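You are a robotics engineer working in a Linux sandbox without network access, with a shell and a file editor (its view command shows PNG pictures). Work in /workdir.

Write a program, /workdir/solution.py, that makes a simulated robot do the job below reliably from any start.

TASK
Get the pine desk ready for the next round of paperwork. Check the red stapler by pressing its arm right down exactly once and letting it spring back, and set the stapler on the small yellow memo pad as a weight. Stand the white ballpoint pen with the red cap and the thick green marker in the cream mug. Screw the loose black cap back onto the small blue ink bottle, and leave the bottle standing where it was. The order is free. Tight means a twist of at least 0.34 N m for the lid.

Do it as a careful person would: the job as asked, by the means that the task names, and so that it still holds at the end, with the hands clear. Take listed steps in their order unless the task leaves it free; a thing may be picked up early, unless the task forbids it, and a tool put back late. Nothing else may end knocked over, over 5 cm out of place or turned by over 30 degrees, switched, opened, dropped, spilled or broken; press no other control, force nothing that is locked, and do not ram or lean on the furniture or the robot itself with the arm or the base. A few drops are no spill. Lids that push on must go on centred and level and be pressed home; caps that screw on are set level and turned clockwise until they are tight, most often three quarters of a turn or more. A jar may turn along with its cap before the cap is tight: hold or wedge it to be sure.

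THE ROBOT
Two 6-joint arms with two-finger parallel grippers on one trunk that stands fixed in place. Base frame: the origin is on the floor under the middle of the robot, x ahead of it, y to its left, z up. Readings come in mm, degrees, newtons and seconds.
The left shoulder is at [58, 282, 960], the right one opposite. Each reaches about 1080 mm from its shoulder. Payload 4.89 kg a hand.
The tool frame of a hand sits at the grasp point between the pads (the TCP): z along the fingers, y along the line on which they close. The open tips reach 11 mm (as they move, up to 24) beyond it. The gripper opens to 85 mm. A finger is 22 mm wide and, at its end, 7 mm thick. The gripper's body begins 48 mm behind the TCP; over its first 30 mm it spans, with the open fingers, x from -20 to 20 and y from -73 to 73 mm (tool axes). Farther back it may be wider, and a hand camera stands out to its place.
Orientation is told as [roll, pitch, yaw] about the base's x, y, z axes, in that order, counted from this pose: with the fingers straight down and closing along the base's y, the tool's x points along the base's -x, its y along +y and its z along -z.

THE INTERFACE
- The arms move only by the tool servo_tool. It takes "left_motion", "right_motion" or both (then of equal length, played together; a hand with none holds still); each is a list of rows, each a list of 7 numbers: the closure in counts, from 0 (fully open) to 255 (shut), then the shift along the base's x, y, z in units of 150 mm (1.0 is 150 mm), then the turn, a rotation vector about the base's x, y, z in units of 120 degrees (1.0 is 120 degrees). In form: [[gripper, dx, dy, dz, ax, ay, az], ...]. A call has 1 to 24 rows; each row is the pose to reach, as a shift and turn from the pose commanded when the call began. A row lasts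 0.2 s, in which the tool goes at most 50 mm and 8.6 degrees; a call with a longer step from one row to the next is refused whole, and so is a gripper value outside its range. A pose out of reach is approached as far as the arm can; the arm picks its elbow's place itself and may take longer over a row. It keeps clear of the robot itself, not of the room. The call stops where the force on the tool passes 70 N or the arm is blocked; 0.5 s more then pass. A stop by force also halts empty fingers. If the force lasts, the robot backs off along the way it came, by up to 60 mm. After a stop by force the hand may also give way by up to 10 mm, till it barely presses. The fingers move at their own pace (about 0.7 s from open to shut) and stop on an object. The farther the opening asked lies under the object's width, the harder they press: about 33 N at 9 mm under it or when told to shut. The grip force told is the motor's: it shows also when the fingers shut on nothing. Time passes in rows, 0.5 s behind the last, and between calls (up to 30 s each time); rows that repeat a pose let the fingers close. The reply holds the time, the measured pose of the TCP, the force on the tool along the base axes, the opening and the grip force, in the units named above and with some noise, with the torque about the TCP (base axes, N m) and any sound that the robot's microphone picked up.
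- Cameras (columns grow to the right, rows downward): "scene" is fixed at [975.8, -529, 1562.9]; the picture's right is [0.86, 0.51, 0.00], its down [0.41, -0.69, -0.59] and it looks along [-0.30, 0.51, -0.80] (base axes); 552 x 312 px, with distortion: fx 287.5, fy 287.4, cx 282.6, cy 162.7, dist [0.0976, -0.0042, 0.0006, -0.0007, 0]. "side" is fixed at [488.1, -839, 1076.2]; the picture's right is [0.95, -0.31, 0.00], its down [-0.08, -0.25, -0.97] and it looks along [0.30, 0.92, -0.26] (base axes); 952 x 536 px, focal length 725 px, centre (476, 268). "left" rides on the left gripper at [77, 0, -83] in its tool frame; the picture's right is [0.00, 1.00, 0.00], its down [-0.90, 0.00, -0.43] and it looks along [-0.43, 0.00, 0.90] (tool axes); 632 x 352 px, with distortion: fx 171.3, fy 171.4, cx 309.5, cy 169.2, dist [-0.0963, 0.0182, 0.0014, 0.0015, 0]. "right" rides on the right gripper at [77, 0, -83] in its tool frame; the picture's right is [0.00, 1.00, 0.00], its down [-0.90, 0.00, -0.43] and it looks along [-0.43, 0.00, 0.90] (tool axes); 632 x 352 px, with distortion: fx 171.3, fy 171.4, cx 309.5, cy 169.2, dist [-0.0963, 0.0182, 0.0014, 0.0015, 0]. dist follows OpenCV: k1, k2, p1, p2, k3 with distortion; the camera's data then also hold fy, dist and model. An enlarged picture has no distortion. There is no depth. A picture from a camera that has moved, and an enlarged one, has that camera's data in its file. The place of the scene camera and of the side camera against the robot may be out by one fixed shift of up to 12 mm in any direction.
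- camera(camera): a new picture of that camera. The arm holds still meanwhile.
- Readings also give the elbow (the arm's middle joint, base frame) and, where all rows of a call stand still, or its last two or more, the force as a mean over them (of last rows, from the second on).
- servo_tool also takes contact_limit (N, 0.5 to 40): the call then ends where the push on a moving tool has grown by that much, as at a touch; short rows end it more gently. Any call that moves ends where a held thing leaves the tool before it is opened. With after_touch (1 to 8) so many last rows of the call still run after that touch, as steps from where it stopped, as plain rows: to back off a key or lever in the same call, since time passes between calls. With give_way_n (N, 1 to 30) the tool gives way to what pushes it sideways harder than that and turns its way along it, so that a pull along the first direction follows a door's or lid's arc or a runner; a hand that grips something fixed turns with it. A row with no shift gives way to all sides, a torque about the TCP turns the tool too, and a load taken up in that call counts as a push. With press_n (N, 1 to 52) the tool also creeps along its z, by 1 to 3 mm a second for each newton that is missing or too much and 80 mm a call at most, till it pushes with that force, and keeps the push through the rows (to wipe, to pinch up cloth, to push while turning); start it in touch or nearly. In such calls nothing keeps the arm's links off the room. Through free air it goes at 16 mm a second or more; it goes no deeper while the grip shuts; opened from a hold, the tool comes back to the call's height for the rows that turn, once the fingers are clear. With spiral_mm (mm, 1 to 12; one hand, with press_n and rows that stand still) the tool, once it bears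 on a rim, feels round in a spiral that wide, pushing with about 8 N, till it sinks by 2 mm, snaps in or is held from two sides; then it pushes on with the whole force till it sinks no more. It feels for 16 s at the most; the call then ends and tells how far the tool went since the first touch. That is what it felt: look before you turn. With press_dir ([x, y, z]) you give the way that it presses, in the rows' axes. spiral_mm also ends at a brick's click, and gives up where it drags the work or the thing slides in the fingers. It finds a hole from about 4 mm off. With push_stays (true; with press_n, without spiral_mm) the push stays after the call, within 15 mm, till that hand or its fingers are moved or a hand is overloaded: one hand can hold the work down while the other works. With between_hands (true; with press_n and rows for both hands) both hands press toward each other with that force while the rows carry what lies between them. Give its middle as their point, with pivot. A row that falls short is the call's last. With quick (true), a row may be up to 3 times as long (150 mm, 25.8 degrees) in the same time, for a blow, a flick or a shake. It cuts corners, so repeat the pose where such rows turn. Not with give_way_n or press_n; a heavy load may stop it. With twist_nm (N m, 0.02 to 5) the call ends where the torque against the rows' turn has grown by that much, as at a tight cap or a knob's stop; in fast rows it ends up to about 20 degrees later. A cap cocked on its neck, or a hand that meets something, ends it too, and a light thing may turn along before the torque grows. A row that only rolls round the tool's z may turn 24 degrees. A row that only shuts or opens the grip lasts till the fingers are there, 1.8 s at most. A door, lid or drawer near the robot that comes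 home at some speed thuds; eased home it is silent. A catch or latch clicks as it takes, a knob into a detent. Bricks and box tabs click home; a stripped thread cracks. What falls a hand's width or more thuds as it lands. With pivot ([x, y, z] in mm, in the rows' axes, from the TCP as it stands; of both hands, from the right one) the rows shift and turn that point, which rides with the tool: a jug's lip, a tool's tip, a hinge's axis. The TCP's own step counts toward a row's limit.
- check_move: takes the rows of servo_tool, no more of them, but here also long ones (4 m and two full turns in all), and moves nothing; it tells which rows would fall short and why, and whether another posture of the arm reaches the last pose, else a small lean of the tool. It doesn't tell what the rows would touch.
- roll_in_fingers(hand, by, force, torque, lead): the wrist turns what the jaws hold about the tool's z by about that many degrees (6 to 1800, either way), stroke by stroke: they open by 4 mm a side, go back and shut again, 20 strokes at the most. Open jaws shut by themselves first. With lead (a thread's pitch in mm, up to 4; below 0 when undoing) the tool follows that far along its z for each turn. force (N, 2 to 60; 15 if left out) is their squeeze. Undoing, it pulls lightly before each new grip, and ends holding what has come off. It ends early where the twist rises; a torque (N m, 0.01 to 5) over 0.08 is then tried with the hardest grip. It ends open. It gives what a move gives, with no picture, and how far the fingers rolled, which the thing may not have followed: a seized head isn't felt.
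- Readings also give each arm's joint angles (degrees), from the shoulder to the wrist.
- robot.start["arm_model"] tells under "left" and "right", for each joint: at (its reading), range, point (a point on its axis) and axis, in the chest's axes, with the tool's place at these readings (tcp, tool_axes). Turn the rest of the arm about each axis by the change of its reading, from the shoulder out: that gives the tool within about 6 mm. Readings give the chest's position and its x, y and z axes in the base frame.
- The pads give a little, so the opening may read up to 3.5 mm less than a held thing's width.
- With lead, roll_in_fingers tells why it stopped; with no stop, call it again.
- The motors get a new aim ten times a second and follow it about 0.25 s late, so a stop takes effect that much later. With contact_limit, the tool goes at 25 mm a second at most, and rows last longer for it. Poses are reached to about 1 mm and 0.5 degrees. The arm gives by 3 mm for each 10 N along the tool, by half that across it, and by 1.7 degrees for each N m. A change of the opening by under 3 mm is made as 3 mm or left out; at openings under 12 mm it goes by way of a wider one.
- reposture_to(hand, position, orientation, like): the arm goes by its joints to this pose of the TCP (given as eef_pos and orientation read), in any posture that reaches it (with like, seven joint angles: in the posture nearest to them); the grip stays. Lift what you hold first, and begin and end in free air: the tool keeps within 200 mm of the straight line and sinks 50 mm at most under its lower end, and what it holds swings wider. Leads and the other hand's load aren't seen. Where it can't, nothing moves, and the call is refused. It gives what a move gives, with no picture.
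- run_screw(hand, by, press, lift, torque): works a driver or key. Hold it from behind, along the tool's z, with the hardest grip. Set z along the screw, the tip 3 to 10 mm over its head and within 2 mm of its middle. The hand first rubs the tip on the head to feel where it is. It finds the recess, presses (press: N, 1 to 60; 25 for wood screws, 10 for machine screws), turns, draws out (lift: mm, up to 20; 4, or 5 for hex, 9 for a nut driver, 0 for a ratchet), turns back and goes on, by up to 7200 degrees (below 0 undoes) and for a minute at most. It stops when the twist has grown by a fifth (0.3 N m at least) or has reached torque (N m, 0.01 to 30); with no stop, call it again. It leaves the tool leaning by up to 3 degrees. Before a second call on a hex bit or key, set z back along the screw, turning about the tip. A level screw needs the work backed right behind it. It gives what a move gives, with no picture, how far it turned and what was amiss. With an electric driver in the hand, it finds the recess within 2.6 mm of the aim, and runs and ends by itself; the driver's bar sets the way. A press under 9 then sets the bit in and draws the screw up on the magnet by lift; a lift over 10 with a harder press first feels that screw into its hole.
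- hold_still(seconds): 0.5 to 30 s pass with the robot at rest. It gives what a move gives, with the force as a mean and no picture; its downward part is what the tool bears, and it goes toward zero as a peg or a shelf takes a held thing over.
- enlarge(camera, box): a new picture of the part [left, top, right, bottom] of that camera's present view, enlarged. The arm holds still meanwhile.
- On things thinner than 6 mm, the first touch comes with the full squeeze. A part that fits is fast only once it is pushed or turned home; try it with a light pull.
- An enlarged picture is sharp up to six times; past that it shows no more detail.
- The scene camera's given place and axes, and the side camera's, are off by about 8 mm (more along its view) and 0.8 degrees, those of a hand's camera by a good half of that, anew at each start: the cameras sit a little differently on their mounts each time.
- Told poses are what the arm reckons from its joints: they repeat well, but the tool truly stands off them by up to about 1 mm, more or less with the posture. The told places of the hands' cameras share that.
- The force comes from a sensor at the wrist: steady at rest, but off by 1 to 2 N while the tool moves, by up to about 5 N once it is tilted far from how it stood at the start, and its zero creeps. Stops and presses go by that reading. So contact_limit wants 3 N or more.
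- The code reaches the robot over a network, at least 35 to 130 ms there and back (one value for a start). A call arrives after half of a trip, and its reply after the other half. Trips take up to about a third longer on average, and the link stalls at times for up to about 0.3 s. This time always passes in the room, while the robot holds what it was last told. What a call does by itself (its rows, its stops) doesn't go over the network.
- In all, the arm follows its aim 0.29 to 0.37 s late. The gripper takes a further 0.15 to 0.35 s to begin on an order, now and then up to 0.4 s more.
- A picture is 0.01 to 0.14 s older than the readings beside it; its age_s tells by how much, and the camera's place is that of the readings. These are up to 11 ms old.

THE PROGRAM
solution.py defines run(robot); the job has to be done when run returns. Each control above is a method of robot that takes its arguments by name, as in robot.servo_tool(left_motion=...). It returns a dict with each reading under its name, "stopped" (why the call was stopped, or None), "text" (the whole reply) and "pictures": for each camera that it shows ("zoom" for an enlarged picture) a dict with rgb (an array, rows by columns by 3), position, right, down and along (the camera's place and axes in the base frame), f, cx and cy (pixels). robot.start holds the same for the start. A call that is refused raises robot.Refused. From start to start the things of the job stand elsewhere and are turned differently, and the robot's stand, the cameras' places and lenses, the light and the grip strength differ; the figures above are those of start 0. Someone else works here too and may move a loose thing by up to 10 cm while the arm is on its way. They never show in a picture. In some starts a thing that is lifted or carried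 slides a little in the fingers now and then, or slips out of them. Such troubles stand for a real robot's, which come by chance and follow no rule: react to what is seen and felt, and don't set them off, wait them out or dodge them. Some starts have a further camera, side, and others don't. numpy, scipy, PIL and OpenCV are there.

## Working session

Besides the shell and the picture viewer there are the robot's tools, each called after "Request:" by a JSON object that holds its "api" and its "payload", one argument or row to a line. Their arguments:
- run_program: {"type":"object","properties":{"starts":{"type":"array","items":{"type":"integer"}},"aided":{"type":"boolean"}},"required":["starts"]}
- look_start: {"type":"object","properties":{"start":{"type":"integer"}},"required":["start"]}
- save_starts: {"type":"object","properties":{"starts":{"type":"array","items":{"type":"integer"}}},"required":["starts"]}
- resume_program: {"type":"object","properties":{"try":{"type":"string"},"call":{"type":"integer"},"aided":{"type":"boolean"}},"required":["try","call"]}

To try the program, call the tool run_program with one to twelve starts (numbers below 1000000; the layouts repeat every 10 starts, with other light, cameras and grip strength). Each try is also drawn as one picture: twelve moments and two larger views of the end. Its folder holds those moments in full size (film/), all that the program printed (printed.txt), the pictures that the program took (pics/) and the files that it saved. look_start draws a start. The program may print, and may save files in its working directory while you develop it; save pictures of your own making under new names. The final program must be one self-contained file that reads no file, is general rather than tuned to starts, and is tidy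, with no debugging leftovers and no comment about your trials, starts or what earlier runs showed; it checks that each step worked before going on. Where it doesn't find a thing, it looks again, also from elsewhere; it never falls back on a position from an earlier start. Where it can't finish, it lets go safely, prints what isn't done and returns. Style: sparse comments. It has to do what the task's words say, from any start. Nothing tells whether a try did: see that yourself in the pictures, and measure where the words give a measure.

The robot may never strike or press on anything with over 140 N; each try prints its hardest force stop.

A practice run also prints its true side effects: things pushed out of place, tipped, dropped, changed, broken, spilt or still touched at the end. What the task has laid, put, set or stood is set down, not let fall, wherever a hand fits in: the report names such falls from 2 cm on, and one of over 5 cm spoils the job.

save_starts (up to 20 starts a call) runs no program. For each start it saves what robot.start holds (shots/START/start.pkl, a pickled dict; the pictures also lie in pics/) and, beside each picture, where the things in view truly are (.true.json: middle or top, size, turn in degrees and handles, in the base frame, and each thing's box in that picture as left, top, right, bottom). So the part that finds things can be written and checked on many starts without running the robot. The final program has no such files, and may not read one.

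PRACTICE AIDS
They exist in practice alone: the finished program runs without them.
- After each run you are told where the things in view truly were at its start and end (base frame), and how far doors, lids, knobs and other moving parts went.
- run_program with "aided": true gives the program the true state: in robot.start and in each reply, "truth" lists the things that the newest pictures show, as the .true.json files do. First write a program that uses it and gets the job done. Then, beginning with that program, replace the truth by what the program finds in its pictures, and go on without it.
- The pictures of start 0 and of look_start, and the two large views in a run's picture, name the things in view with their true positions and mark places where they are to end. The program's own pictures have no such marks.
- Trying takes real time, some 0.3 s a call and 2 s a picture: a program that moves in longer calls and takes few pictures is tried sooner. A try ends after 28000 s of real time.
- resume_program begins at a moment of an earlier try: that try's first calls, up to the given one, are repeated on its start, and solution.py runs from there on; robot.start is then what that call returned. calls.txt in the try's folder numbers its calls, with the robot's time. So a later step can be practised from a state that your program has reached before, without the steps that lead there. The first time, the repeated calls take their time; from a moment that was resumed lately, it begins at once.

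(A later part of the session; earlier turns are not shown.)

```bash
cd /workdir && ls && wc src/*.py && cat mk ev
```

```text
M.pkl
__pycache__
dev
ed.py
ev
lg
mk
mont
off.py
pics
runs
shots
solution.py
src
src_v1
start0
t1.py
t10.py
t11.py
t12.py
t2.py
t3.py
t4.py
t5.py
t6.py
t7.py
t8.py
t9.py
truth.py
v
  197   944  7690 src/1_arm.py
  154   870  6964 src/2_view.py
  205  1292  9817 src/3_things.py
   94   479  4047 src/4_desk.py
  291  1575 13541 src/5_hands.py
  324  1500 14458 src/6_job.py
 1265  6660 56517 total
#!/bin/bash
cd /workdir; cat src/*.py dev/shim.py dev/wrap.py $@ > solution.py; python3 -m py_compile solution.py
#!/bin/bash
for d in $(ls -dtr /workdir/runs/$1*); do echo "== $(basename $d)"; grep -E "${2:-EVENT|FAILED|!}" $d/log.txt | sed -E "s/'//g; s/\.0\b//g; s/ +/ /g; s/foot_top_z/z/g; s/centre/c/g" | cut -c1-${3:-260}; done
```

```bash
cd /workdir && cat src/1_arm.py src/2_view.py
```

```text
"""Tidy the desk: cap the ink bottle, check and place the stapler, stand two pens in the mug.

Lengths are in mm and angles in degrees, in the base frame unless named otherwise.
"""
import copy
import functools
import itertools
from collections import namedtuple

import cv2
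import numpy as np
from scipy import ndimage
from scipy.optimize import least_squares
from scipy.spatial import ConvexHull, cKDTree
from scipy.spatial.distance import cdist
from scipy.spatial.transform import Rotation

UP = np.array([0.0, 0.0, 1.0])
DOWN = np.diag([-1.0, 1.0, -1.0])
CAMERA = np.array([77.0, 0.0, -83.0])
CAMERA_AXES = np.array([[0.0, -0.903, -0.43], [1.0, 0.0, 0.0], [0.0, -0.43, 0.903]])
MAX_STRETCH = 803.0
MAX_ROLL = 165.0

Pose = namedtuple("Pose", "p R")


class Failed(Exception):
    """A step did not work out; it may be tried again after a new look."""


def unit(v):
    return np.asarray(v, float) / max(np.linalg.norm(v), 1e-9)


def wrap(angle):
    return (angle + 180.0) % 360.0 - 180.0


def heading(yaw):
    return np.array([np.cos(np.radians(yaw)), np.sin(np.radians(yaw)), 0.0])


def bearing(v):
    return np.degrees(np.arctan2(v[1], v[0]))


def apart(a, b):
    return float(np.hypot(a[0] - b[0], a[1] - b[1]))


def turn(axis, angle):
    return cv2.Rodrigues(unit(axis) * np.radians(angle))[0]


def rotvec(R):
    return Rotation.from_matrix(R).as_rotvec(degrees=True)


def attitude(yaw, tilt=0.0):
    """Fingers down and tilted toward the heading yaw; the camera trails behind them."""
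    return turn(UP, yaw) @ turn([0, 1, 0], -tilt) @ DOWN


def raised(pose, dz):
    return Pose(pose.p + UP * dz, pose.R)


def backed(pose, distance):
    return Pose(pose.p - distance * pose.R[:, 2], pose.R)


def swung(pose, centre, angle):
    Q = turn(UP, angle)
    return Pose(centre + Q @ (pose.p - centre), Q @ pose.R)


def compose(frame, local):
    return Pose(frame.p + frame.R @ local.p, frame.R @ local.R)


def inverse(pose):
    return Pose(-pose.p @ pose.R, pose.R.T)


def tip_reach(opening):
    return float(np.interp(opening, [0, 15, 30, 42, 60, 85], [23.7, 23.7, 23.2, 22.0, 18.4, 10.6]))


class Arm:
    """One arm: its kinematics, the pose last commanded and the latest readings."""

    def __init__(self, robot, side):
        self.robot, self.side = robot, side
        self.sign = 1.0 if side == "left" else -1.0
        model = robot.start["arm_model"][side]
        points, axes = np.array(model["point"]), np.array(model["axis"])
        self.base = points[0] + robot.start["chest position"]
        self.offset = (points[5] - points[0]) @ axes[1]
        self.wrist_link = abs((points[6] - points[5]) @ axes[5])
        self.hand_length = abs((model["tcp"] - points[5]) @ axes[6])
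        self.rest = Pose(np.array([520.0, 360.0 * self.sign, 1030.0]), attitude(0))
        self.read(robot.start)
        self.pose = self.measured
        self.opening = self.width
        self.load = None

    def read(self, reply):
        def get(name):
            return np.array(reply[f"{self.side}_{name}"], float)

        R = Rotation.from_euler("xyz", get("orientation"), degrees=True).as_matrix() @ DOWN
        self.measured = Pose(get("eef_pos"), R)
        self.force, self.moment, self.width = get("contact_force"), get("moment"), float(get("width"))

    def rests(self):
        return np.allclose(self.pose.p, self.rest.p)

    def wrist(self, pose):
        """The wrist's centre, the normal of the arm's plane and the axis of the last but one joint."""
        centre = pose.p - self.hand_length * pose.R[:, 2]
        skew = np.degrees(np.arcsin(np.clip(self.offset / apart(centre, self.base), -1, 1)))
        normal = heading(bearing(centre - self.base) - skew + 90.0)
        return centre, normal, unit(np.cross(pose.R[:, 2], normal))

    def roll(self, pose):
        axis = self.wrist(pose)[2]
        return bearing([-axis @ pose.R[:, 0], -axis @ pose.R[:, 1]])

    def reaches(self, *poses):
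        for pose in poses:
            centre, normal, axis = self.wrist(pose)
            stretch = np.linalg.norm(centre - self.wrist_link * axis - self.offset * normal - self.base)
            if not 300 < stretch < MAX_STRETCH or abs(self.roll(pose)) > MAX_ROLL or abs(normal @ pose.R[:, 2]) > 0.9:
                return False
        return True

    def drawn_in(self, pose):
        """The pose, pulled toward the shoulder as far as it takes to reach it."""
        inward = heading(bearing(self.base - pose.p))
        nearer = (Pose(pose.p + inward * pull, pose.R) for pull in range(0, 200, 10))
        return next(filter(self.reaches, nearer), pose)

    def spheres(self, pose, opening):
        """Spheres (x, y, z, radius) that fill the hand, its wrist and what it carries."""
        tip, pad = tip_reach(opening), opening / 2
        finger = np.array([(6, pad + 4, tip - 5, 5), (-6, pad + 4, tip - 5, 5), (0, pad + 7, tip - 22, 11),
                           (0, pad + 16, tip - 48, 15), (0, 48, -62, 21), (0, 20, -70, 22)])
        body = [(0, 0, -125, 42), (0, 0, -190, 45), (-40, 0, -102, 26), (83, 0, -100, 22)]
        hand = np.vstack([finger, finger * [1, -1, 1, 1], body, *([self.load.spheres] if self.load else [])])
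        hand[:, :3] = hand[:, :3] @ pose.R.T + pose.p
        centre, normal, axis = self.wrist(pose)
        links = np.cumsum([centre, -self.wrist_link * axis, -self.offset * normal], axis=0)
        return np.vstack([hand, np.c_[links, [58] * 3]])

    def path(self, start, end, step=45.0, swing=8.0):
        """Poses along a straight line, rolling the way round that the last joint allows."""
        z0, z1 = start.R[:, 2], end.R[:, 2]
        axis = np.cross(z0, z1)
        lean = bearing([z0 @ z1, np.linalg.norm(axis)])
        x = (turn(axis, lean) @ start.R).T @ end.R[:, 0]
        by_joint = self.roll(end) - self.roll(start)
        spin = by_joint + wrap(-bearing(x) - by_joint)
        count = int(np.ceil(max(np.linalg.norm(end.p - start.p) / step, np.hypot(lean, spin) / swing, 1)))
        return [Pose(start.p + (end.p - start.p) * t, turn(axis, lean * t) @ turn(-z0, spin * t) @ start.R)
                for t in np.arange(1, count + 1) / count]

    def follow(self, poses, **limits):
        """Play the poses; returns why the motion was stopped, or None."""
        counts = float(np.clip(round(255 - 3 * self.opening), 0, 255))
        for first in range(0, len(poses), 24):
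            part, start = poses[first:first + 24], self.pose
            rows = [[counts, *((q.p - start.p) / 150).tolist(), *(rotvec(q.R @ start.R.T) / 120).tolist()] for q in part]
            reply = self.robot.servo_tool(**{f"{self.side}_motion": rows}, **limits)
            self.read(reply)
            if reply["stopped"] or "out of reach" in reply["text"]:
                self.pose = self.measured
                return reply["stopped"] or "out of reach"
            self.pose = part[-1]
        return None

    def move(self, *goals, step=45.0, swing=8.0):
        legs = zip((self.pose, *goals), goals)
        stopped = self.follow([q for a, b in legs for q in self.path(a, b, step, swing)] + [goals[-1]])
        if stopped:
            raise Failed(f"the {self.side} arm was stopped: {stopped}")

    def feel(self, goal, force=4.0, step=4.0):
        """Go slowly toward the goal; returns whether something was touched on the way."""
        stopped = self.follow(self.path(self.pose, goal, step), contact_limit=force)
        if stopped and "as much as was asked" not in stopped:
            raise Failed(f"the {self.side} arm was stopped: {stopped}")
        return bool(stopped)

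    def jaws(self, opening):
        self.opening = opening
        self.follow([self.pose])


PINE = np.array([160.0, 102.0, 58.0])
AREA = ((480.0, -880.0), (1160.0, 880.0))


def blur(image, sigma):
    return cv2.GaussianBlur(image.astype(np.float32), (0, 0), sigma)


def disc(radius):
    return cv2.getStructuringElement(cv2.MORPH_ELLIPSE, (2 * int(radius) + 1,) * 2)


def grid(cell, z):
    """Points of a level plane over the space ahead of the robot."""
    x, y = np.meshgrid(*(np.arange(low, high, cell) for low, high in zip(*AREA)), indexing="ij")
    return np.dstack([x, y, np.full_like(x, z)])


def sample(plane, cell, points, order=1):
    index = np.moveaxis((points[..., :2] - AREA[0]) / cell, -1, 0)
    return ndimage.map_coordinates(plane, index, order=order, mode="nearest")


class View:
    """An enlarged picture from a hand's camera, sorted into colours."""

    def __init__(self, picture, mount, gain):
        self.raw = np.asarray(picture["rgb"])
        self.f = picture["f"]
        self.centre = np.array([picture["cx"], picture["cy"]]) - 0.5
        self.told = Pose(np.array(picture["position"]), np.column_stack([picture[k] for k in ("right", "down", "along")]))
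        self.correct(mount)
        self.balance(gain)

    def correct(self, mount):
        self.eye = self.told.p + self.told.R @ mount[:3]
        self.R = self.told.R @ turn(mount[3:6], np.linalg.norm(mount[3:6]))

    def balance(self, gain):
        self.rgb = blur(self.raw * gain, 0.7)
        hue, sat, val = cv2.split(cv2.cvtColor(self.rgb, cv2.COLOR_RGB2HSV))
        hue = (hue + 60) % 360 - 60
        warmth = self.rgb[..., 0] - self.rgb[..., 2]
        pine = (hue > 9) & (hue < 38) & (sat > 0.43) & (warmth > 30)
        glare = (hue > -5) & (hue < 27) & (sat > 0.14) & (sat <= 0.43) & (val > 125)
        yellow = (hue > 39) & (hue < 65) & (sat > 0.48) & (val > 70)
        self.masks = {
            "pine": pine,
            "other": ~(pine | glare),
            "desk": pine | glare | yellow,
            "red": (hue > -25) & (hue < 8) & (sat > 0.43) & (warmth > 18),
            "yellow": yellow,
            "green": (hue > 72) & (hue < 175) & (sat > 0.22) & (sat * val > 12),
            "blue": (hue > 208) & (hue < 265) & (sat > 0.3) & (warmth < -12),
            "dark": (self.rgb[..., :2].max(2) < 105) & (warmth < 38) & (val < 150),
            "cream": (sat < 0.42) & (((hue > 30) & (hue < 100)) | (sat < 0.12)),
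            "pen": ~pine & ((hue < 25) | (hue > 190) | (sat < 0.11)) & (~glare | (sat < 0.18)),
            "white": (sat < 0.27) & (val > 110) & (~glare | (sat < 0.18)),
        }

    def project(self, points):
        local = (points - self.eye) @ self.R
        return self.centre + self.f * local[..., :2] / np.maximum(local[..., 2:], 1.0)

    def shows(self, points):
        pixels = self.project(points)
        return ((pixels >= 0) & (pixels <= np.array(self.raw.shape[1::-1]) - 1)).all(-1)

    def locate(self, pixels, z):
        rays = (np.asarray(pixels, float) - self.centre) / self.f @ self.R[:, :2].T + self.R[:, 2]
        return self.eye + rays * (z - self.eye[2]) / np.minimum(rays[..., 2:], -1e-3)

    def flatten(self, image, plane):
        return cv2.remap(image.astype(np.float32), self.project(plane).astype(np.float32), None, cv2.INTER_LINEAR)

    def grain(self, cell, z):
        """The wood's grain as seen from straight above, and where it is seen well."""
        plane = grid(cell, z)
        soft = max(0.3 * cell * self.f / (self.eye[2] - z), 0.3)
        pine = np.uint8(self.flatten(blur(self.masks["pine"], soft), plane) > 0.99)
        pine = cv2.erode(pine, disc(4 / cell))
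        warmth = np.log(np.maximum(self.rgb @ np.float32([0.5, 0.5, -1]), 5))
        warmth = pine * self.flatten(blur(warmth, soft), plane)
        fine, broad = (blur(warmth, s) / (blur(pine, s) + 1e-6) for s in (1.0, 4.0))
        near = np.linalg.norm(plane - self.eye, axis=2) < 1.7 * (self.eye[2] - z)
        return np.tanh(8.0 * (fine - broad), dtype=float), near & (cv2.erode(pine, disc(2)) > 0)


def rough_height(views):
    """The height at which the views agree best on the desk's grain."""
    def agreement(z):
        planes = np.array([np.prod(view.grain(6.0, z), axis=0) for view in views])
        return (planes.sum(0) ** 2).sum() / ((planes ** 2).sum() + 1e-6)

    lowest = min(view.eye[2] for view in views)
    return max(np.arange(lowest - 420, lowest - 130, 8.0), key=agreement)


def calibrate(views, z, felt):
    """Find how the camera sits on its mount by matching the grain across the views.

    Also returns the desk's height, which stays as given where it was felt.
    """
    guess = first = np.r_[np.zeros(6), z]
    prior = np.array([0.01] * 3 + [0.1] * 3 + [10.0 if felt else 0.0])
    for cell in (6.0, 3.0, 1.5, 1.0):
        planes, valid = map(np.array, zip(*(view.grain(cell, guess[6]) for view in views)))
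        mean = (planes * valid).sum(0) / np.maximum(valid.sum(0), 1)
        worth = np.hypot(*np.gradient(mean)) * np.maximum(valid.sum(0) - 1, 0)
        chosen = worth > np.quantile(worth, 1 - min(12000 / worth.size, 0.2))
        points, valid, level = grid(cell, 0.0)[chosen], valid[:, chosen], guess[6]
        before = [copy.copy(view) for view in views]

        def misfit(trial):
            values = []
            for view, old, plane in zip(views, before, planes):
                view.correct(trial)
                values.append(sample(plane, cell, old.locate(view.project(points + UP * trial[6]), level)))
            values = np.array(values)
            return np.r_[(values - (values * valid).sum(0) / valid.sum(0))[valid], cell * prior * (trial - first)]

        guess = least_squares(misfit, guess, loss="soft_l1", f_scale=0.08, ftol=1e-4, max_nfev=15,
                              x_scale=[1, 1, 1, 0.2, 0.2, 0.2, 1]).x
        for view in views:
            view.correct(guess)
    return guess[:6], guess[6]


class Camera:
    """The camera on one hand."""

    def __init__(self, robot, side):
        self.robot, self.side = robot, side
        picture = robot.start["pictures"][side]
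        self.f, self.centre = picture["f"], np.array([picture["cx"], picture["cy"]])
        self.size = np.shape(picture["rgb"])[1::-1]
        self.mount, self.gain = np.zeros(6), np.ones(3)

    @staticmethod
    def slopes(pose, points):
        local = ((points - pose.p) @ pose.R - CAMERA) @ CAMERA_AXES
        return local[:, :2] / np.maximum(local[:, 2:], 1.0)

    def shoot(self, low=(-1.04, -0.99), high=(1.04, 0.16)):
        """An enlarged picture between these slopes; by default all that the fingers leave free."""
        corners = np.clip(self.centre + self.f * np.array([low, high]), 0, self.size)
        reply = self.robot.enlarge(camera=self.side, box=np.int64(corners).ravel().tolist())
        return View(reply["pictures"]["zoom"], self.mount, self.gain)

    def frame(self, pose, points):
        slopes = self.slopes(pose, points)
        return self.shoot(slopes.min(0) - 0.16, slopes.max(0) + 0.16)
```

```bash
cd /workdir && cat src/3_things.py src/4_desk.py
```

```text
PEN_LENGTH = 138.0
MUG_HEIGHT, MUG_FLOOR, MUG_BORE = 95.0, 7.0, 35.0
PAD_HEIGHT = 8.0
WIDTHS = {"stapler": 29.0, "bottle": 44.0, "cap": 30.0, "pen": 10.0, "marker": 15.0}

# parts: convex pieces with their colours (None: any). A thing is noticed by a patch of its colour that is at least
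# core in radius and lies about its anchor; it is tried in so many turns and has to score at least least.
Shape = namedtuple("Shape", "parts colour core anchor turns least")
Thing = namedtuple("Thing", "name p R score")


def lathe(*profile):
    """Points of a round body about z, from pairs of height and radius."""
    return np.array([r * heading(a) + z * UP for z, r in profile for a in range(0, 360, 12)])


def rod(height, *profile):
    return lathe(*profile)[::2, [2, 0, 1]] + height * UP


def prism(half_width, *outline):
    return np.array([(x, y, z) for x, z in outline for y in (-half_width, half_width)], float)


def box(x0, x1, half_width, z0, z1):
    return prism(half_width, (x0, z0), (x1, z0), (x0, z1), (x1, z1))


SHAPES = {
    "stapler": Shape([(None, box(-67.5, 67.5, 20, 0, 4)), ("red", box(-66, 66, 16.5, 4, 8)),
                      ("red", box(46, 62, 14, 8, 32)),
                      ("red", prism(12, (-60, 38), (-58, 51), (-38, 56), (58, 33), (58, 22)))],
                     "red", 0, (0, 0, 30), 12, 0.72),
    "pad": Shape([("yellow", box(-37.5, 37.5, 50, 7, 8)), (None, box(-37.5, 37.5, 50, 0, 8))],
                 "yellow", 0, (0, 0, 8), 12, 0.68),
    "pen": Shape([("red", rod(4.6, (-69, 2.5), (-63, 4.6), (-20, 4.6))),
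                  ("white", rod(4.6, (-19, 4.2), (53, 4.2), (68, 1)))],
                 "red", 0, (-44, 0, 5), 36, 0.5),
    "marker": Shape([("green", rod(7, (-69, 3.5), (-62, 7.2), (-18, 7.2))),
                     ("green", rod(7, (-18, 6.4), (53, 6.4), (69, 1)))],
                    "green", 0, (-4, 0, 7), 24, 0.62),
    "mug": Shape([("other", lathe((0, 38), (95, 39))), ("cream", lathe((95, 39))),
                  ("other", prism(5.5, (39, 86), (62, 86), (77, 68), (77, 45), (60, 25), (39, 22)))],
                 "cream", 18, (0, 0, 75), 16, 0.78),
    "bottle": Shape([("dark", lathe((28, 22), (31, 22), (41, 14.5))), ("dark", lathe((41, 12), (53, 12))),
                     ("other", lathe((0, 20.5), (2, 22), (31, 22))), (None, lathe((45, 15), (57, 15)))],
                    "blue", 0, (0, 0, 33), 1, 0.7),
    "cap": Shape([("dark", lathe((9, 15), (11, 14.5))), (None, lathe((0, 15), (10, 15)))],
                 "dark", 7, (0, 0, 8), 1, 0.78),
}


def points_of(thing):
    return np.vstack([points for _, points in SHAPES[thing.name].parts]) @ thing.R.T + thing.p


def fill(size, pixels):
    hull = cv2.convexHull(np.int32(np.round(pixels * 16)))
    return cv2.fillConvexPoly(np.zeros(size, np.uint8), hull, 1, shift=4)


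def covered(view, things, margin):
    """The pixels that the things cover, and so many more all round."""
    mask = np.zeros(view.raw.shape[:2], np.uint8)
    for points in map(points_of, things):
        if view.shows(points).any():
            mask |= fill(mask.shape, view.project(points))
    return cv2.dilate(mask, disc(margin)) > 0


def behind(view, *things):
    """The view with what the things cover, or its frame cuts off, left out of all matches."""
    view = copy.copy(view)
    view.masks = {**view.masks, "free": ~covered(view, things, 1)}
    return view


def match(view, thing):
    """How well the picture's colours fill the thing's outline and stop there, and how much desk lies round it."""
    parts = [(colour, view.project(points @ thing.R.T + thing.p)) for colour, points in SHAPES[thing.name].parts]
    rim = int(np.clip(8.0 * view.f / np.linalg.norm(thing.p - view.eye), 4, 24))
    pixels = np.vstack([corners for _, corners in parts])
    low, high = np.int64(pixels.min(0)) - rim - 1, np.int64(pixels.max(0)) + rim + 2
    if max(high - low) > 900:
        return 0.0, 0.0
    size, shift = tuple((high - low).tolist()), np.float32([[1, 0, -low[0]], [0, 1, -low[1]]])

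    def seen(colour):
        return cv2.warpAffine(view.masks[colour].view(np.uint8), shift, size, flags=cv2.INTER_NEAREST)

    drawn = {}
    for colour, corners in parts:
        drawn[colour] = drawn.get(colour, 0) | fill(size[::-1], corners - low)
    whole = np.bitwise_or.reduce(list(drawn.values()))
    ring = cv2.dilate(whole, np.ones((2 * rim + 1,) * 2, np.uint8)) - whole
    drawn.pop(None, None)
    free = seen("free") if "free" in view.masks else 1
    score, count = 1.0, cv2.countNonZero
    for colour, inside in drawn.items():
        mask = seen(colour) & free
        score *= count(mask & inside) / (max(count(inside & free), count(inside) / 8) + count(mask & ring) + 1e-6)
    return score ** (1 / len(drawn)), count(ring & seen("desk")) / count(ring)


def climb(value, start, moves, steps):
    """Pattern search along the moves for the highest value; returns it and where it lies."""
    at, best = np.array(start, float), value(start)
    for step in steps:
        for _ in range(6):
            was = best
            for change in np.r_[moves, -moves] * step:
                trial = value(at + change)
                if trial > best:
                    at, best = at + change, trial
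            if best == was:
                break
    return best, at


def detect(view, name, z, hint=None):
    """The places where the view shows the thing standing at height z, best first. At the hint, less proof will do."""
    shape = SHAPES[name]
    anchor = np.array(shape.anchor, float)

    def placed(q, score=0.0):
        return Thing(name, np.array([q[0], q[1], z]), turn(UP, q[2]), score)

    def value(q):
        return match(view, placed(q))[0]

    def refined(q, steps):
        moves = turn(UP, q[2]).T * [1, 1, 1.2]
        return climb(value, q, moves if shape.turns > 1 else moves[:2], steps)

    mask = cv2.morphologyEx(view.masks[shape.colour].view(np.uint8), cv2.MORPH_CLOSE, disc(1))
    mask = cv2.morphologyEx(mask, cv2.MORPH_OPEN, disc(shape.core * view.f / (view.eye[2] - z)))
    _, _, stats, centres = cv2.connectedComponentsWithStats(mask)
    yaws, first = np.arange(0, 360, 360 / shape.turns), bearing(hint.R[:, 0]) if hint else 0.0
    seeds = [[*hint.p[:2], first]] if hint else []
    for area, spot in zip(stats[1:, cv2.CC_STAT_AREA], view.locate(centres[1:], z + anchor[2])):
        if 60 < area * (np.linalg.norm(spot - view.eye) / view.f) ** 2 < 60000 and apart(spot, view.eye) < 500:
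            seeds.append(max(([*(spot - turn(UP, yaw) @ anchor)[:2], yaw] for yaw in first + yaws), key=value))
    found = []
    for seed in sorted(seeds, key=value)[-3:]:
        score, q = refined(seed, (6, 3))
        if score < shape.least - 0.2:
            continue
        others = sorted((q + UP * yaw for yaw in yaws[1:]), key=value)[-1:]
        score, q = max((refined(start, (4, 2, 1, 0.5, 0.25)) for start in [q, *others]), key=lambda fit: fit[0])
        if hint and apart(q, hint.p) < 8:
            proven = score > shape.least - 0.12
        else:
            proven = score > shape.least and match(view, placed(q))[1] > 0.35
        if proven and view.shows(points_of(placed(q))).mean() > 0.8:
            found.append(placed(q, score))
    return sorted(found, key=lambda thing: -thing.score)


def detect_across(views, name, z, hint):
    """The place of the thing on which most views agree, or None."""
    found = [thing for view in views for thing in detect(view, name, z, hint)]

    def support(thing):
        showing = sum(view.shows(points_of(thing)).all() for view in views)
        excess = [other.score - SHAPES[name].least for other in found if apart(other.p, thing.p) < 8]
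        return sum(excess) / (max(showing, len(excess)) + 1) + 0.01 * thing.score

    return max(found, key=support, default=None)


def stays(view, thing):
    """Whether a view from very near, in which the fingers may hide a part, shows the thing where it was."""
    if thing.name == "mug":
        wall = fill(view.raw.shape[:2], view.project(thing.p + lathe((0, 37), (80, 37))))
        return view.masks["pine"][wall > 0].sum() < 0.14 * wall.sum()
    score, p = climb(lambda p: match(view, thing._replace(p=p))[0], thing.p, thing.R.T[:2], (8, 4, 2))
    return score > 0.5 and apart(p, thing.p) < 11


def standing(view, name, mug):
    """The pen or marker as it leans in the mug, found from above as a stripe from the floor over the rim; or None."""
    top, foot, reach = np.array(list(itertools.product(range(0, 360, 4), range(100, 261, 10), (31, 24, 16, 8)))).T
    low = mug.p + MUG_FLOOR * UP + reach[:, None] * np.array([heading(yaw) for yaw in top + foot])
    axes = mug.p + MUG_HEIGHT * UP + (MUG_BORE - WIDTHS[name] / 2) * np.array([heading(yaw) for yaw in top]) - low
    axes /= np.linalg.norm(axes, axis=1, keepdims=True)
    sides = np.cross(view.eye - low, axes)
    sides /= np.linalg.norm(sides, axis=1, keepdims=True)
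    line = low + np.linspace(20, PEN_LENGTH - 12, 16)[:, None, None] * axes

    def colour(offset):
        return view.flatten(np.log(view.rgb + 8), line + offset * sides)

    inner, outer = WIDTHS[name] / 5, WIDTHS[name] / 2 + 2.5
    contrast = np.minimum(*(np.linalg.norm(colour(way * inner) - colour(way * outer), axis=2) for way in (1, -1)))
    fitting = view.masks["green"] if name == "marker" else view.masks["pen"]
    scores = (np.minimum(contrast / 0.15, 1) * view.flatten(fitting, line)).mean(0)
    lengths = np.linalg.norm(view.project(line[-1]) - view.project(line[0]), axis=1)
    best = np.argmax((scores - 0.5) * lengths)
    if scores[best] < 0.75:
        return None
    side = unit(np.cross(UP, axes[best]))
    R = np.column_stack([axes[best], side, np.cross(axes[best], side)])
    return Thing(name, low[best] + R @ [PEN_LENGTH / 2, 0, -WIDTHS[name] / 2], R, scores[best])


CELL = 7.0
MARGIN = 16.0


@functools.cache
def solid(name):
    """A search tree of points that fill the thing, in its own frame."""
    filled = []
    for _, points in SHAPES[name].parts:
        axes = [np.linspace(low, high, int((high - low) / CELL) + 2) for low, high in zip(points.min(0), points.max(0))]
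        cells = np.array(list(itertools.product(*axes)))
        faces = ConvexHull(points, qhull_options="QJ").equations
        filled.append(cells[(cells @ faces[:, :3].T + faces[:, 3]).max(1) < 1.0])
    return cKDTree(np.vstack(filled))


def height_of(name):
    return solid(name).maxes[2]


def squeeze(gaps):
    """The cost of coming close, from the gaps of each sphere at each pose."""
    return float((np.maximum(MARGIN - gaps.min(-1), 0) ** 3).sum()) / 30


class Desk:
    """What is known of the desk: its height and outline, the things of the job and the clutter round them."""

    def __init__(self):
        self.z = None
        self.things = {}
        self.lost = set(SHAPES)
        self.inset = self.ends = self.clutter = None

    def note(self, thing):
        self.things[thing.name] = thing
        self.lost.discard(thing.name)

    def lose(self, name):
        self.things.pop(name, None)
        self.lost.add(name)

    def ceiling(self):
        """The height up to which something unseen may stand anywhere."""
        return self.z + max(map(height_of, self.lost), default=0.0)

    def chart(self, views):
        """Find the top's outline, and carve away the space through which some view sees bare desk."""
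        plane = grid(CELL, self.z)
        shown = sum(view.shows(plane) for view in views)
        pine = sum(view.flatten(view.masks["pine"], plane) for view in views)
        bare = cv2.morphologyEx(np.uint8(pine > 0.75 * np.maximum(shown, 1)), cv2.MORPH_OPEN, disc(4))
        patches = ndimage.label(bare)[0]
        large = np.bincount(patches.ravel())[patches] * bare > 200
        top = fill(bare.shape, np.argwhere(large)[:, ::-1])
        self.inset = CELL * (ndimage.distance_transform_edt(top) - ndimage.distance_transform_edt(1 - top))
        self.ends = np.quantile(plane[top > 0, 1], [0, 1])

        ahead = np.cumsum(top, axis=0) == 0
        tallest = np.where(ahead, np.where(self.inset < -45, 50, 0), 110)
        strange = [~view.masks["desk"] & ~covered(view, self.things.values(), 5) for view in views]
        filled = []
        for height in np.arange(2.0, tallest.max(), CELL):
            layer = plane + height * UP
            free = sum(view.flatten(view.masks["desk"], layer) > 0.9 for view in views)
            taken = sum(view.flatten(mask, layer) > 0.5 for view, mask in zip(views, strange))
            tallest[(free > 0) & (height < CELL)] = 0
            filled.append(layer[(free == 0) & (taken > 1) & (height < tallest)])
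        self.clutter = cKDTree(np.vstack(filled))

    def crowding(self, spheres, *ignored):
        """The cost of how close the spheres (poses by spheres by x, y, z, radius) come to things and clutter.

        A wall may stand at either end of the desk, so reaching past an end costs too.
        """
        centres, radii = spheres[..., :3], spheres[..., 3]
        far = MARGIN + radii.max()
        cost = squeeze(self.clutter.query(centres, distance_upper_bound=far)[0] - radii)
        overhang = np.maximum(self.ends[0] - centres[..., 1], centres[..., 1] - self.ends[1]) + radii + MARGIN
        cost += 2 * max(overhang.max(), 0)
        for name, thing in self.things.items():
            if name not in ignored:
                cost += 3 * squeeze(solid(name).query((centres - thing.p) @ thing.R, distance_upper_bound=far)[0] - radii)
        return cost

    def brink(self, points):
        """The cost of holding something at these points, from where it might fall off the desk."""
        return np.maximum(45 - sample(self.inset, CELL, points), 0).sum() / 2

    def spots(self):
        """Places well inside the top's outline."""
        return grid(CELL, self.z)[::3, ::3][self.inset[::3, ::3] > 45]
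```

```bash
cd /workdir && cat src/5_hands.py
```

```text
SURVEY = ((810, 330, 1000, 10, 14), (790, 130, 1020, 0, 8), (810, -60, 1000, -10, 16),
          (830, 170, 975, 60, 15), (860, 330, 975, -65, 15))

# grip: the tool's pose in the frame of the thing, which was taken up at origin
Load = namedtuple("Load", "origin grip spheres")


def pinch(name, point, yaw, tilt, clearance):
    """The grip, in the thing's frame, that points at the point and keeps the fingertips so far above its foot."""
    R, slant = attitude(yaw, tilt), np.radians(abs(tilt))
    back = tip_reach(WIDTHS[name]) + 11.0 * np.tan(slant) - (point[2] - clearance) / np.cos(slant)
    return Pose(point - back * R[:, 2], R)


def grips(name):
    """The ways to take the thing, each with its cost."""
    if name == "stapler":
        return [(abs(tilt), pinch(name, 38 * UP, yaw, tilt, 18.0)) for yaw in (0, 180) for tilt in range(-24, 49, 8)]
    if name == "bottle":
        return [(tilt, pinch(name, 18 * UP, yaw, tilt, 5.0)) for yaw in range(0, 360, 30) for tilt in (0, 12, 24, 36)]
    if name == "cap":
        return [(9 * tilt, pinch(name, 6 * UP, yaw, tilt, 1.5)) for yaw in range(0, 360, 30) for tilt in (0, 12, 24)]
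    return [(2 * abs(tilt + 15), pinch(name, 48 * heading(yaw) + WIDTHS[name] / 2 * UP, yaw, tilt, 0.8))
            for yaw in (0, 180) for tilt in (0, -15, -30)]


def spheres_of(name, frame):
    points = solid(name).data
    points = points[::len(points) // 150 + 1]
    return np.c_[points @ frame.R.T + frame.p, [4.0] * len(points)]


def carried(arm, pose):
    """The arm's load as it lies when the hand is at the pose."""
    return Thing(arm.load.origin.name, *compose(pose, inverse(arm.load.grip)), 1.0)


def cheapest(options, further_cost, what):
    """Of options (cost, *choice), the choice that costs least once its further cost is added."""
    least, best = np.inf, None
    for cost, *choice in sorted(options, key=lambda option: option[0]):
        if cost >= least:
            break
        cost += further_cost(*choice)
        if cost < least:
            least, best = cost, choice
    if best is None:
        raise Failed(f"found no way to {what}")
    return best


class Hands:
    """Both arms at the desk: looking, moving about, taking up and setting down."""

    def __init__(self, robot):
        self.arms = self.left, self.right = Arm(robot, "left"), Arm(robot, "right")
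        self.cameras = {arm: Camera(robot, arm.side) for arm in self.arms}
        self.desk = Desk()
        self.surveys = 0
        self.snags, self.doubts = [], []

    def other(self, arm):
        return self.left if arm is self.right else self.right

    def strain(self, arm, poses, opening, *ignored):
        """The cost of having the hand at these poses; infinite where it cannot reach them."""
        if not arm.reaches(*poses):
            return np.inf
        spheres = np.array([arm.spheres(pose, opening) for pose in poses])
        cost = self.desk.crowding(spheres, *ignored)
        other = self.other(arm)
        if other.load:
            mine, theirs = spheres.reshape(-1, 4), other.spheres(other.pose, other.width)
            theirs = theirs[theirs[:, 3] > 12]
            gaps = cdist(mine[:, :3], theirs[:, :3]) - mine[:, 3:] - theirs[:, 3]
            cost += 3 * squeeze(gaps.reshape(len(poses), -1))
        return cost

    def snagged(self, pose):
        """The cost of going again for a pose that could not be reached before."""
        return 300 * sum(np.allclose(pose.p, p, atol=5) and np.allclose(pose.R, R, atol=0.3) for p, R in self.snags)

    def park(self, arm):
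        if not arm.rests():
            arm.move(*([arm.rest] if self.desk.clutter is None else self.route(arm, arm.rest)))

    def route(self, arm, goal):
        """Waypoints to the goal that keep clear of everything; a load goes round rather than over."""
        start = arm.pose
        across = heading(bearing(goal.p - start.p) + 90)

        def waypoints(lift, detour):
            level = min(start.p[2], goal.p[2]) + lift
            up, over = (arm.drawn_in(raised(end, max(level - end.p[2], 0))) for end in (start, goal))
            between = [up, *arm.path(up, over)]
            middle = between[len(between) // 2]
            aside = [Pose(middle.p + detour * across, middle.R)] if detour else []
            return [up] * int(level > start.p[2]) + aside + [over] * int(level > goal.p[2]) + [goal]

        def cost(lift, detour):
            ends = waypoints(lift, detour)
            poses = [pose for a, b in zip([start, *ends], ends) for pose in arm.path(a, b, 18.0, 12.0)]
            spheres = np.array([arm.spheres(pose, arm.width) for pose in poses])
            return (self.strain(arm, poses, arm.width) + squeeze(spheres[..., 2] - spheres[..., 3] - self.desk.ceiling())
                    + (self.desk.brink(np.array([pose.p for pose in poses])) if arm.load else 0))

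        toll = 1.0 if arm.load else 0.2
        options = [(toll * lift + 0.3 * abs(detour), lift, detour)
                   for lift in (0, 15, 35, 60, 90, 130, 180) for detour in (0, -50, 50, -110, 110)]
        return waypoints(*cheapest(options, cost, f"move the {arm.side} hand"))

    def travel(self, arm, goal):
        if not self.other(arm).load:
            self.park(self.other(arm))
        arm.move(*self.route(arm, goal), step=25.0 if arm.load else 40.0)

    def tour(self, arm):
        """Pictures of the arm's half of the desk, from other places each time."""
        self.park(self.other(arm))
        if self.surveys:
            self.park(arm)
        arm.opening = 85.0
        outward = ((150, 210, 80) if arm is self.right else (0, -50, -100))[self.surveys % 3]
        views = []
        for x, y, z, yaw, tilt in SURVEY:
            arm.move(arm.drawn_in(Pose(np.array([x, arm.sign * (y + outward), z]), attitude(arm.sign * yaw, tilt))))
            views.append(self.cameras[arm].shoot())
        return views

    def take_stock(self, views, names):
        def seek(name, views, z):
            if thing := detect_across(views, name, z, things.get(name)):
                self.desk.note(thing)
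            else:
                self.desk.lose(name)
            return thing

        things = self.desk.things
        for name in sorted(set(names) - {"pad"}):
            seek(name, views, self.desk.z)
        if "pad" in names:
            stapler = things.get("stapler")
            pad = seek("pad", [behind(view, stapler) for view in views] if stapler else views, self.desk.z)
            if pad and stapler and apart(pad.p, stapler.p) < 45:
                seek("stapler", views, self.desk.z + PAD_HEIGHT)
        self.desk.chart(views)

    def get_bearings(self):
        """Look over the desk, feel its height and learn how each camera sits and sees."""
        tours = {arm: self.tour(arm) for arm in (self.right, self.left)}
        heights = []
        for arm, views in tours.items():
            gain = self.cameras[arm].gain = PINE / np.median(np.vstack([v.rgb[v.masks["pine"]] for v in views]), axis=0)
            for view in views:
                view.balance(gain)
            heights.append(calibrate(views, rough_height(views), felt=False)[1])
        self.desk.z = np.mean(heights)
        self.desk.chart(sum(tours.values(), []))
        self.desk.z = self.touch_desk(self.left)
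        for arm, views in tours.items():
            self.cameras[arm].mount = calibrate(views, self.desk.z, felt=True)[0]
        self.take_stock(sum(tours.values(), []), SHAPES)
        self.surveys = 1

    def touch_desk(self, arm):
        options = [(0.2 * apart(spot, (800, 150)), Pose(spot + tip_reach(0) * UP, attitude(0))) for spot in self.desk.spots()]
        pose, = cheapest(options, lambda q: self.strain(arm, [q], 40.0), "touch the desk")
        arm.opening = 0.0
        self.travel(arm, raised(pose, 25))
        if not arm.feel(raised(pose, -20), 3.0, 3.0):
            raise Failed("did not feel the desk")
        z = arm.measured.p[2] - tip_reach(0)
        arm.move(raised(arm.pose, 40))
        return z

    def survey(self, names):
        self.take_stock(self.tour(self.right) + self.tour(self.left), names)
        self.surveys += 1

    def view_of(self, arm, thing, pose):
        """A close picture of the thing, taken from as near the pose as leaves it clear of the fingers."""
        camera, points = self.cameras[arm], points_of(thing)

        def cost(stand):
            u, v = camera.slopes(stand, points).T
            if v.min() < -0.9 or v.max() > 0 or abs(u).max() > 1.2:
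                return np.inf
            return self.strain(arm, [stand], arm.width)

        steps = range(-160, 161, 20)
        options = [(toll + np.linalg.norm(shift), Pose(pose.p + shift, R)) for toll, R in ((0, pose.R), (80, attitude(0, 15)))
                   for shift in itertools.product(steps, steps, (0, 30, 60, 100, 150))]
        self.travel(arm, *cheapest(options, cost, f"see the {thing.name}"))
        return camera.frame(arm.pose, points)

    def inspect(self, arm, thing, pose):
        """Find the thing anew from close by, also if it has been moved a little."""
        found = detect(self.view_of(arm, thing, pose), thing.name, thing.p[2], thing)
        found = found or detect(self.cameras[arm].shoot(), thing.name, thing.p[2], thing)
        found = [new for new in found if apart(new.p, thing.p) < 130]
        if not found:
            self.desk.lose(thing.name)
            raise Failed(f"the {thing.name} is no longer where it was seen")
        self.desk.note(found[0])
        return found[0]

    def aim(self, thing, hover, plan):
        """Plan a pose at the thing and look from above it, until the look bears the plan out."""
        for _ in range(4):
            arm, pose = plan(thing)
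            thing, old = self.inspect(arm, thing, raised(pose, hover)), thing
            if apart(thing.p, old.p) < 8:
                return plan(thing)
        raise Failed(f"the {thing.name} does not stay in one place")

    def confirm(self, arm, thing):
        """A last look before the hand acts on the thing. A doubt that a better look has dispelled is not raised again."""
        view = self.cameras[arm].frame(arm.pose, points_of(thing))
        if arm.load:
            view = behind(view, carried(arm, arm.pose))
        if not stays(view, thing) and all(apart(thing.p, place) > 5 for place in self.doubts):
            self.doubts.append(thing.p)
            raise Failed(f"the {thing.name} is no longer under the hand")

    def straddle(self, arm, pose, hover, opening):
        """Lower the open fingers round a thing."""
        arm.opening = opening
        self.travel(arm, raised(pose, hover))
        if arm.feel(pose, step=5.0):
            if arm.pose.p[2] > pose.p[2] + 4:
                self.snags.append(pose)
                raise Failed(f"the {arm.side} hand met something on its way down")
            arm.move(raised(arm.pose, 1.5))

    def shut_on(self, arm, name):
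        arm.jaws(0.0)
        if abs(arm.width - WIDTHS[name]) > 4.5:
            raise Failed(f"the fingers did not close on the {name}")

    def let_go(self, arm):
        arm.jaws(min(arm.width + 15, 85))
        arm.load = None

    def pick(self, thing, targets=()):
        """Take the thing up in a grip that also suits one of the targets (cost, pose); returns the arm."""
        name = thing.name
        hover, opening = height_of(name) + 16, WIDTHS[name] + 22

        def plan(seen):
            def cost(arm, grip):
                pose = compose(seen, grip)
                onward = min((toll for toll, target in targets if arm.reaches(raised(compose(target, grip), 20))),
                             default=np.inf if targets else 0)
                return (onward + self.snagged(pose) + 0.1 * abs(arm.roll(pose))
                        + self.strain(arm, [pose, raised(pose, hover)], opening, name))

            options = [(toll + 0.3 * apart(seen.p, arm.base), arm, grip) for arm in self.arms for toll, grip in grips(name)]
            arm, grip = cheapest(options, cost, f"take the {name}")
            arm.opening = opening
            return arm, compose(seen, grip)

        arm, pose = self.aim(thing, hover, plan)
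        self.straddle(arm, pose, hover, opening)
        self.confirm(arm, self.desk.things[name])
        self.shut_on(arm, name)
        thing = self.desk.things.pop(name)
        held = compose(inverse(arm.measured), thing)
        centred = Pose(held.p * [1, 0, 1], held.R)
        arm.load = Load(thing, inverse(centred), spheres_of(name, centred))
        arm.move(raised(arm.pose, 20), step=10.0)
        return arm

    def landing(self, arm, targets):
        """The hand's pose that brings its load to the best of the targets."""
        options = [(toll, compose(target, arm.load.grip)) for toll, target in targets]
        options = [(toll + 0.1 * abs(arm.roll(pose) - arm.roll(arm.pose)), pose) for toll, pose in options]
        return cheapest(options, lambda pose: self.strain(arm, [pose, raised(pose, 20)], arm.width + 20, "pad"),
                        f"set the {arm.load.origin.name} down")[0]

    def set_down(self, arm, pose, support=None):
        name = arm.load.origin.name
        self.travel(arm, raised(pose, 20))
        if support:
            self.confirm(arm, support)
        if not arm.feel(raised(pose, -6), step=3.0):
            raise Failed(f"found nothing to set the {name} on")
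        self.desk.note(carried(arm, pose))
        self.let_go(arm)
        arm.move(arm.drawn_in(raised(arm.pose, height_of(name) + 16)))
```

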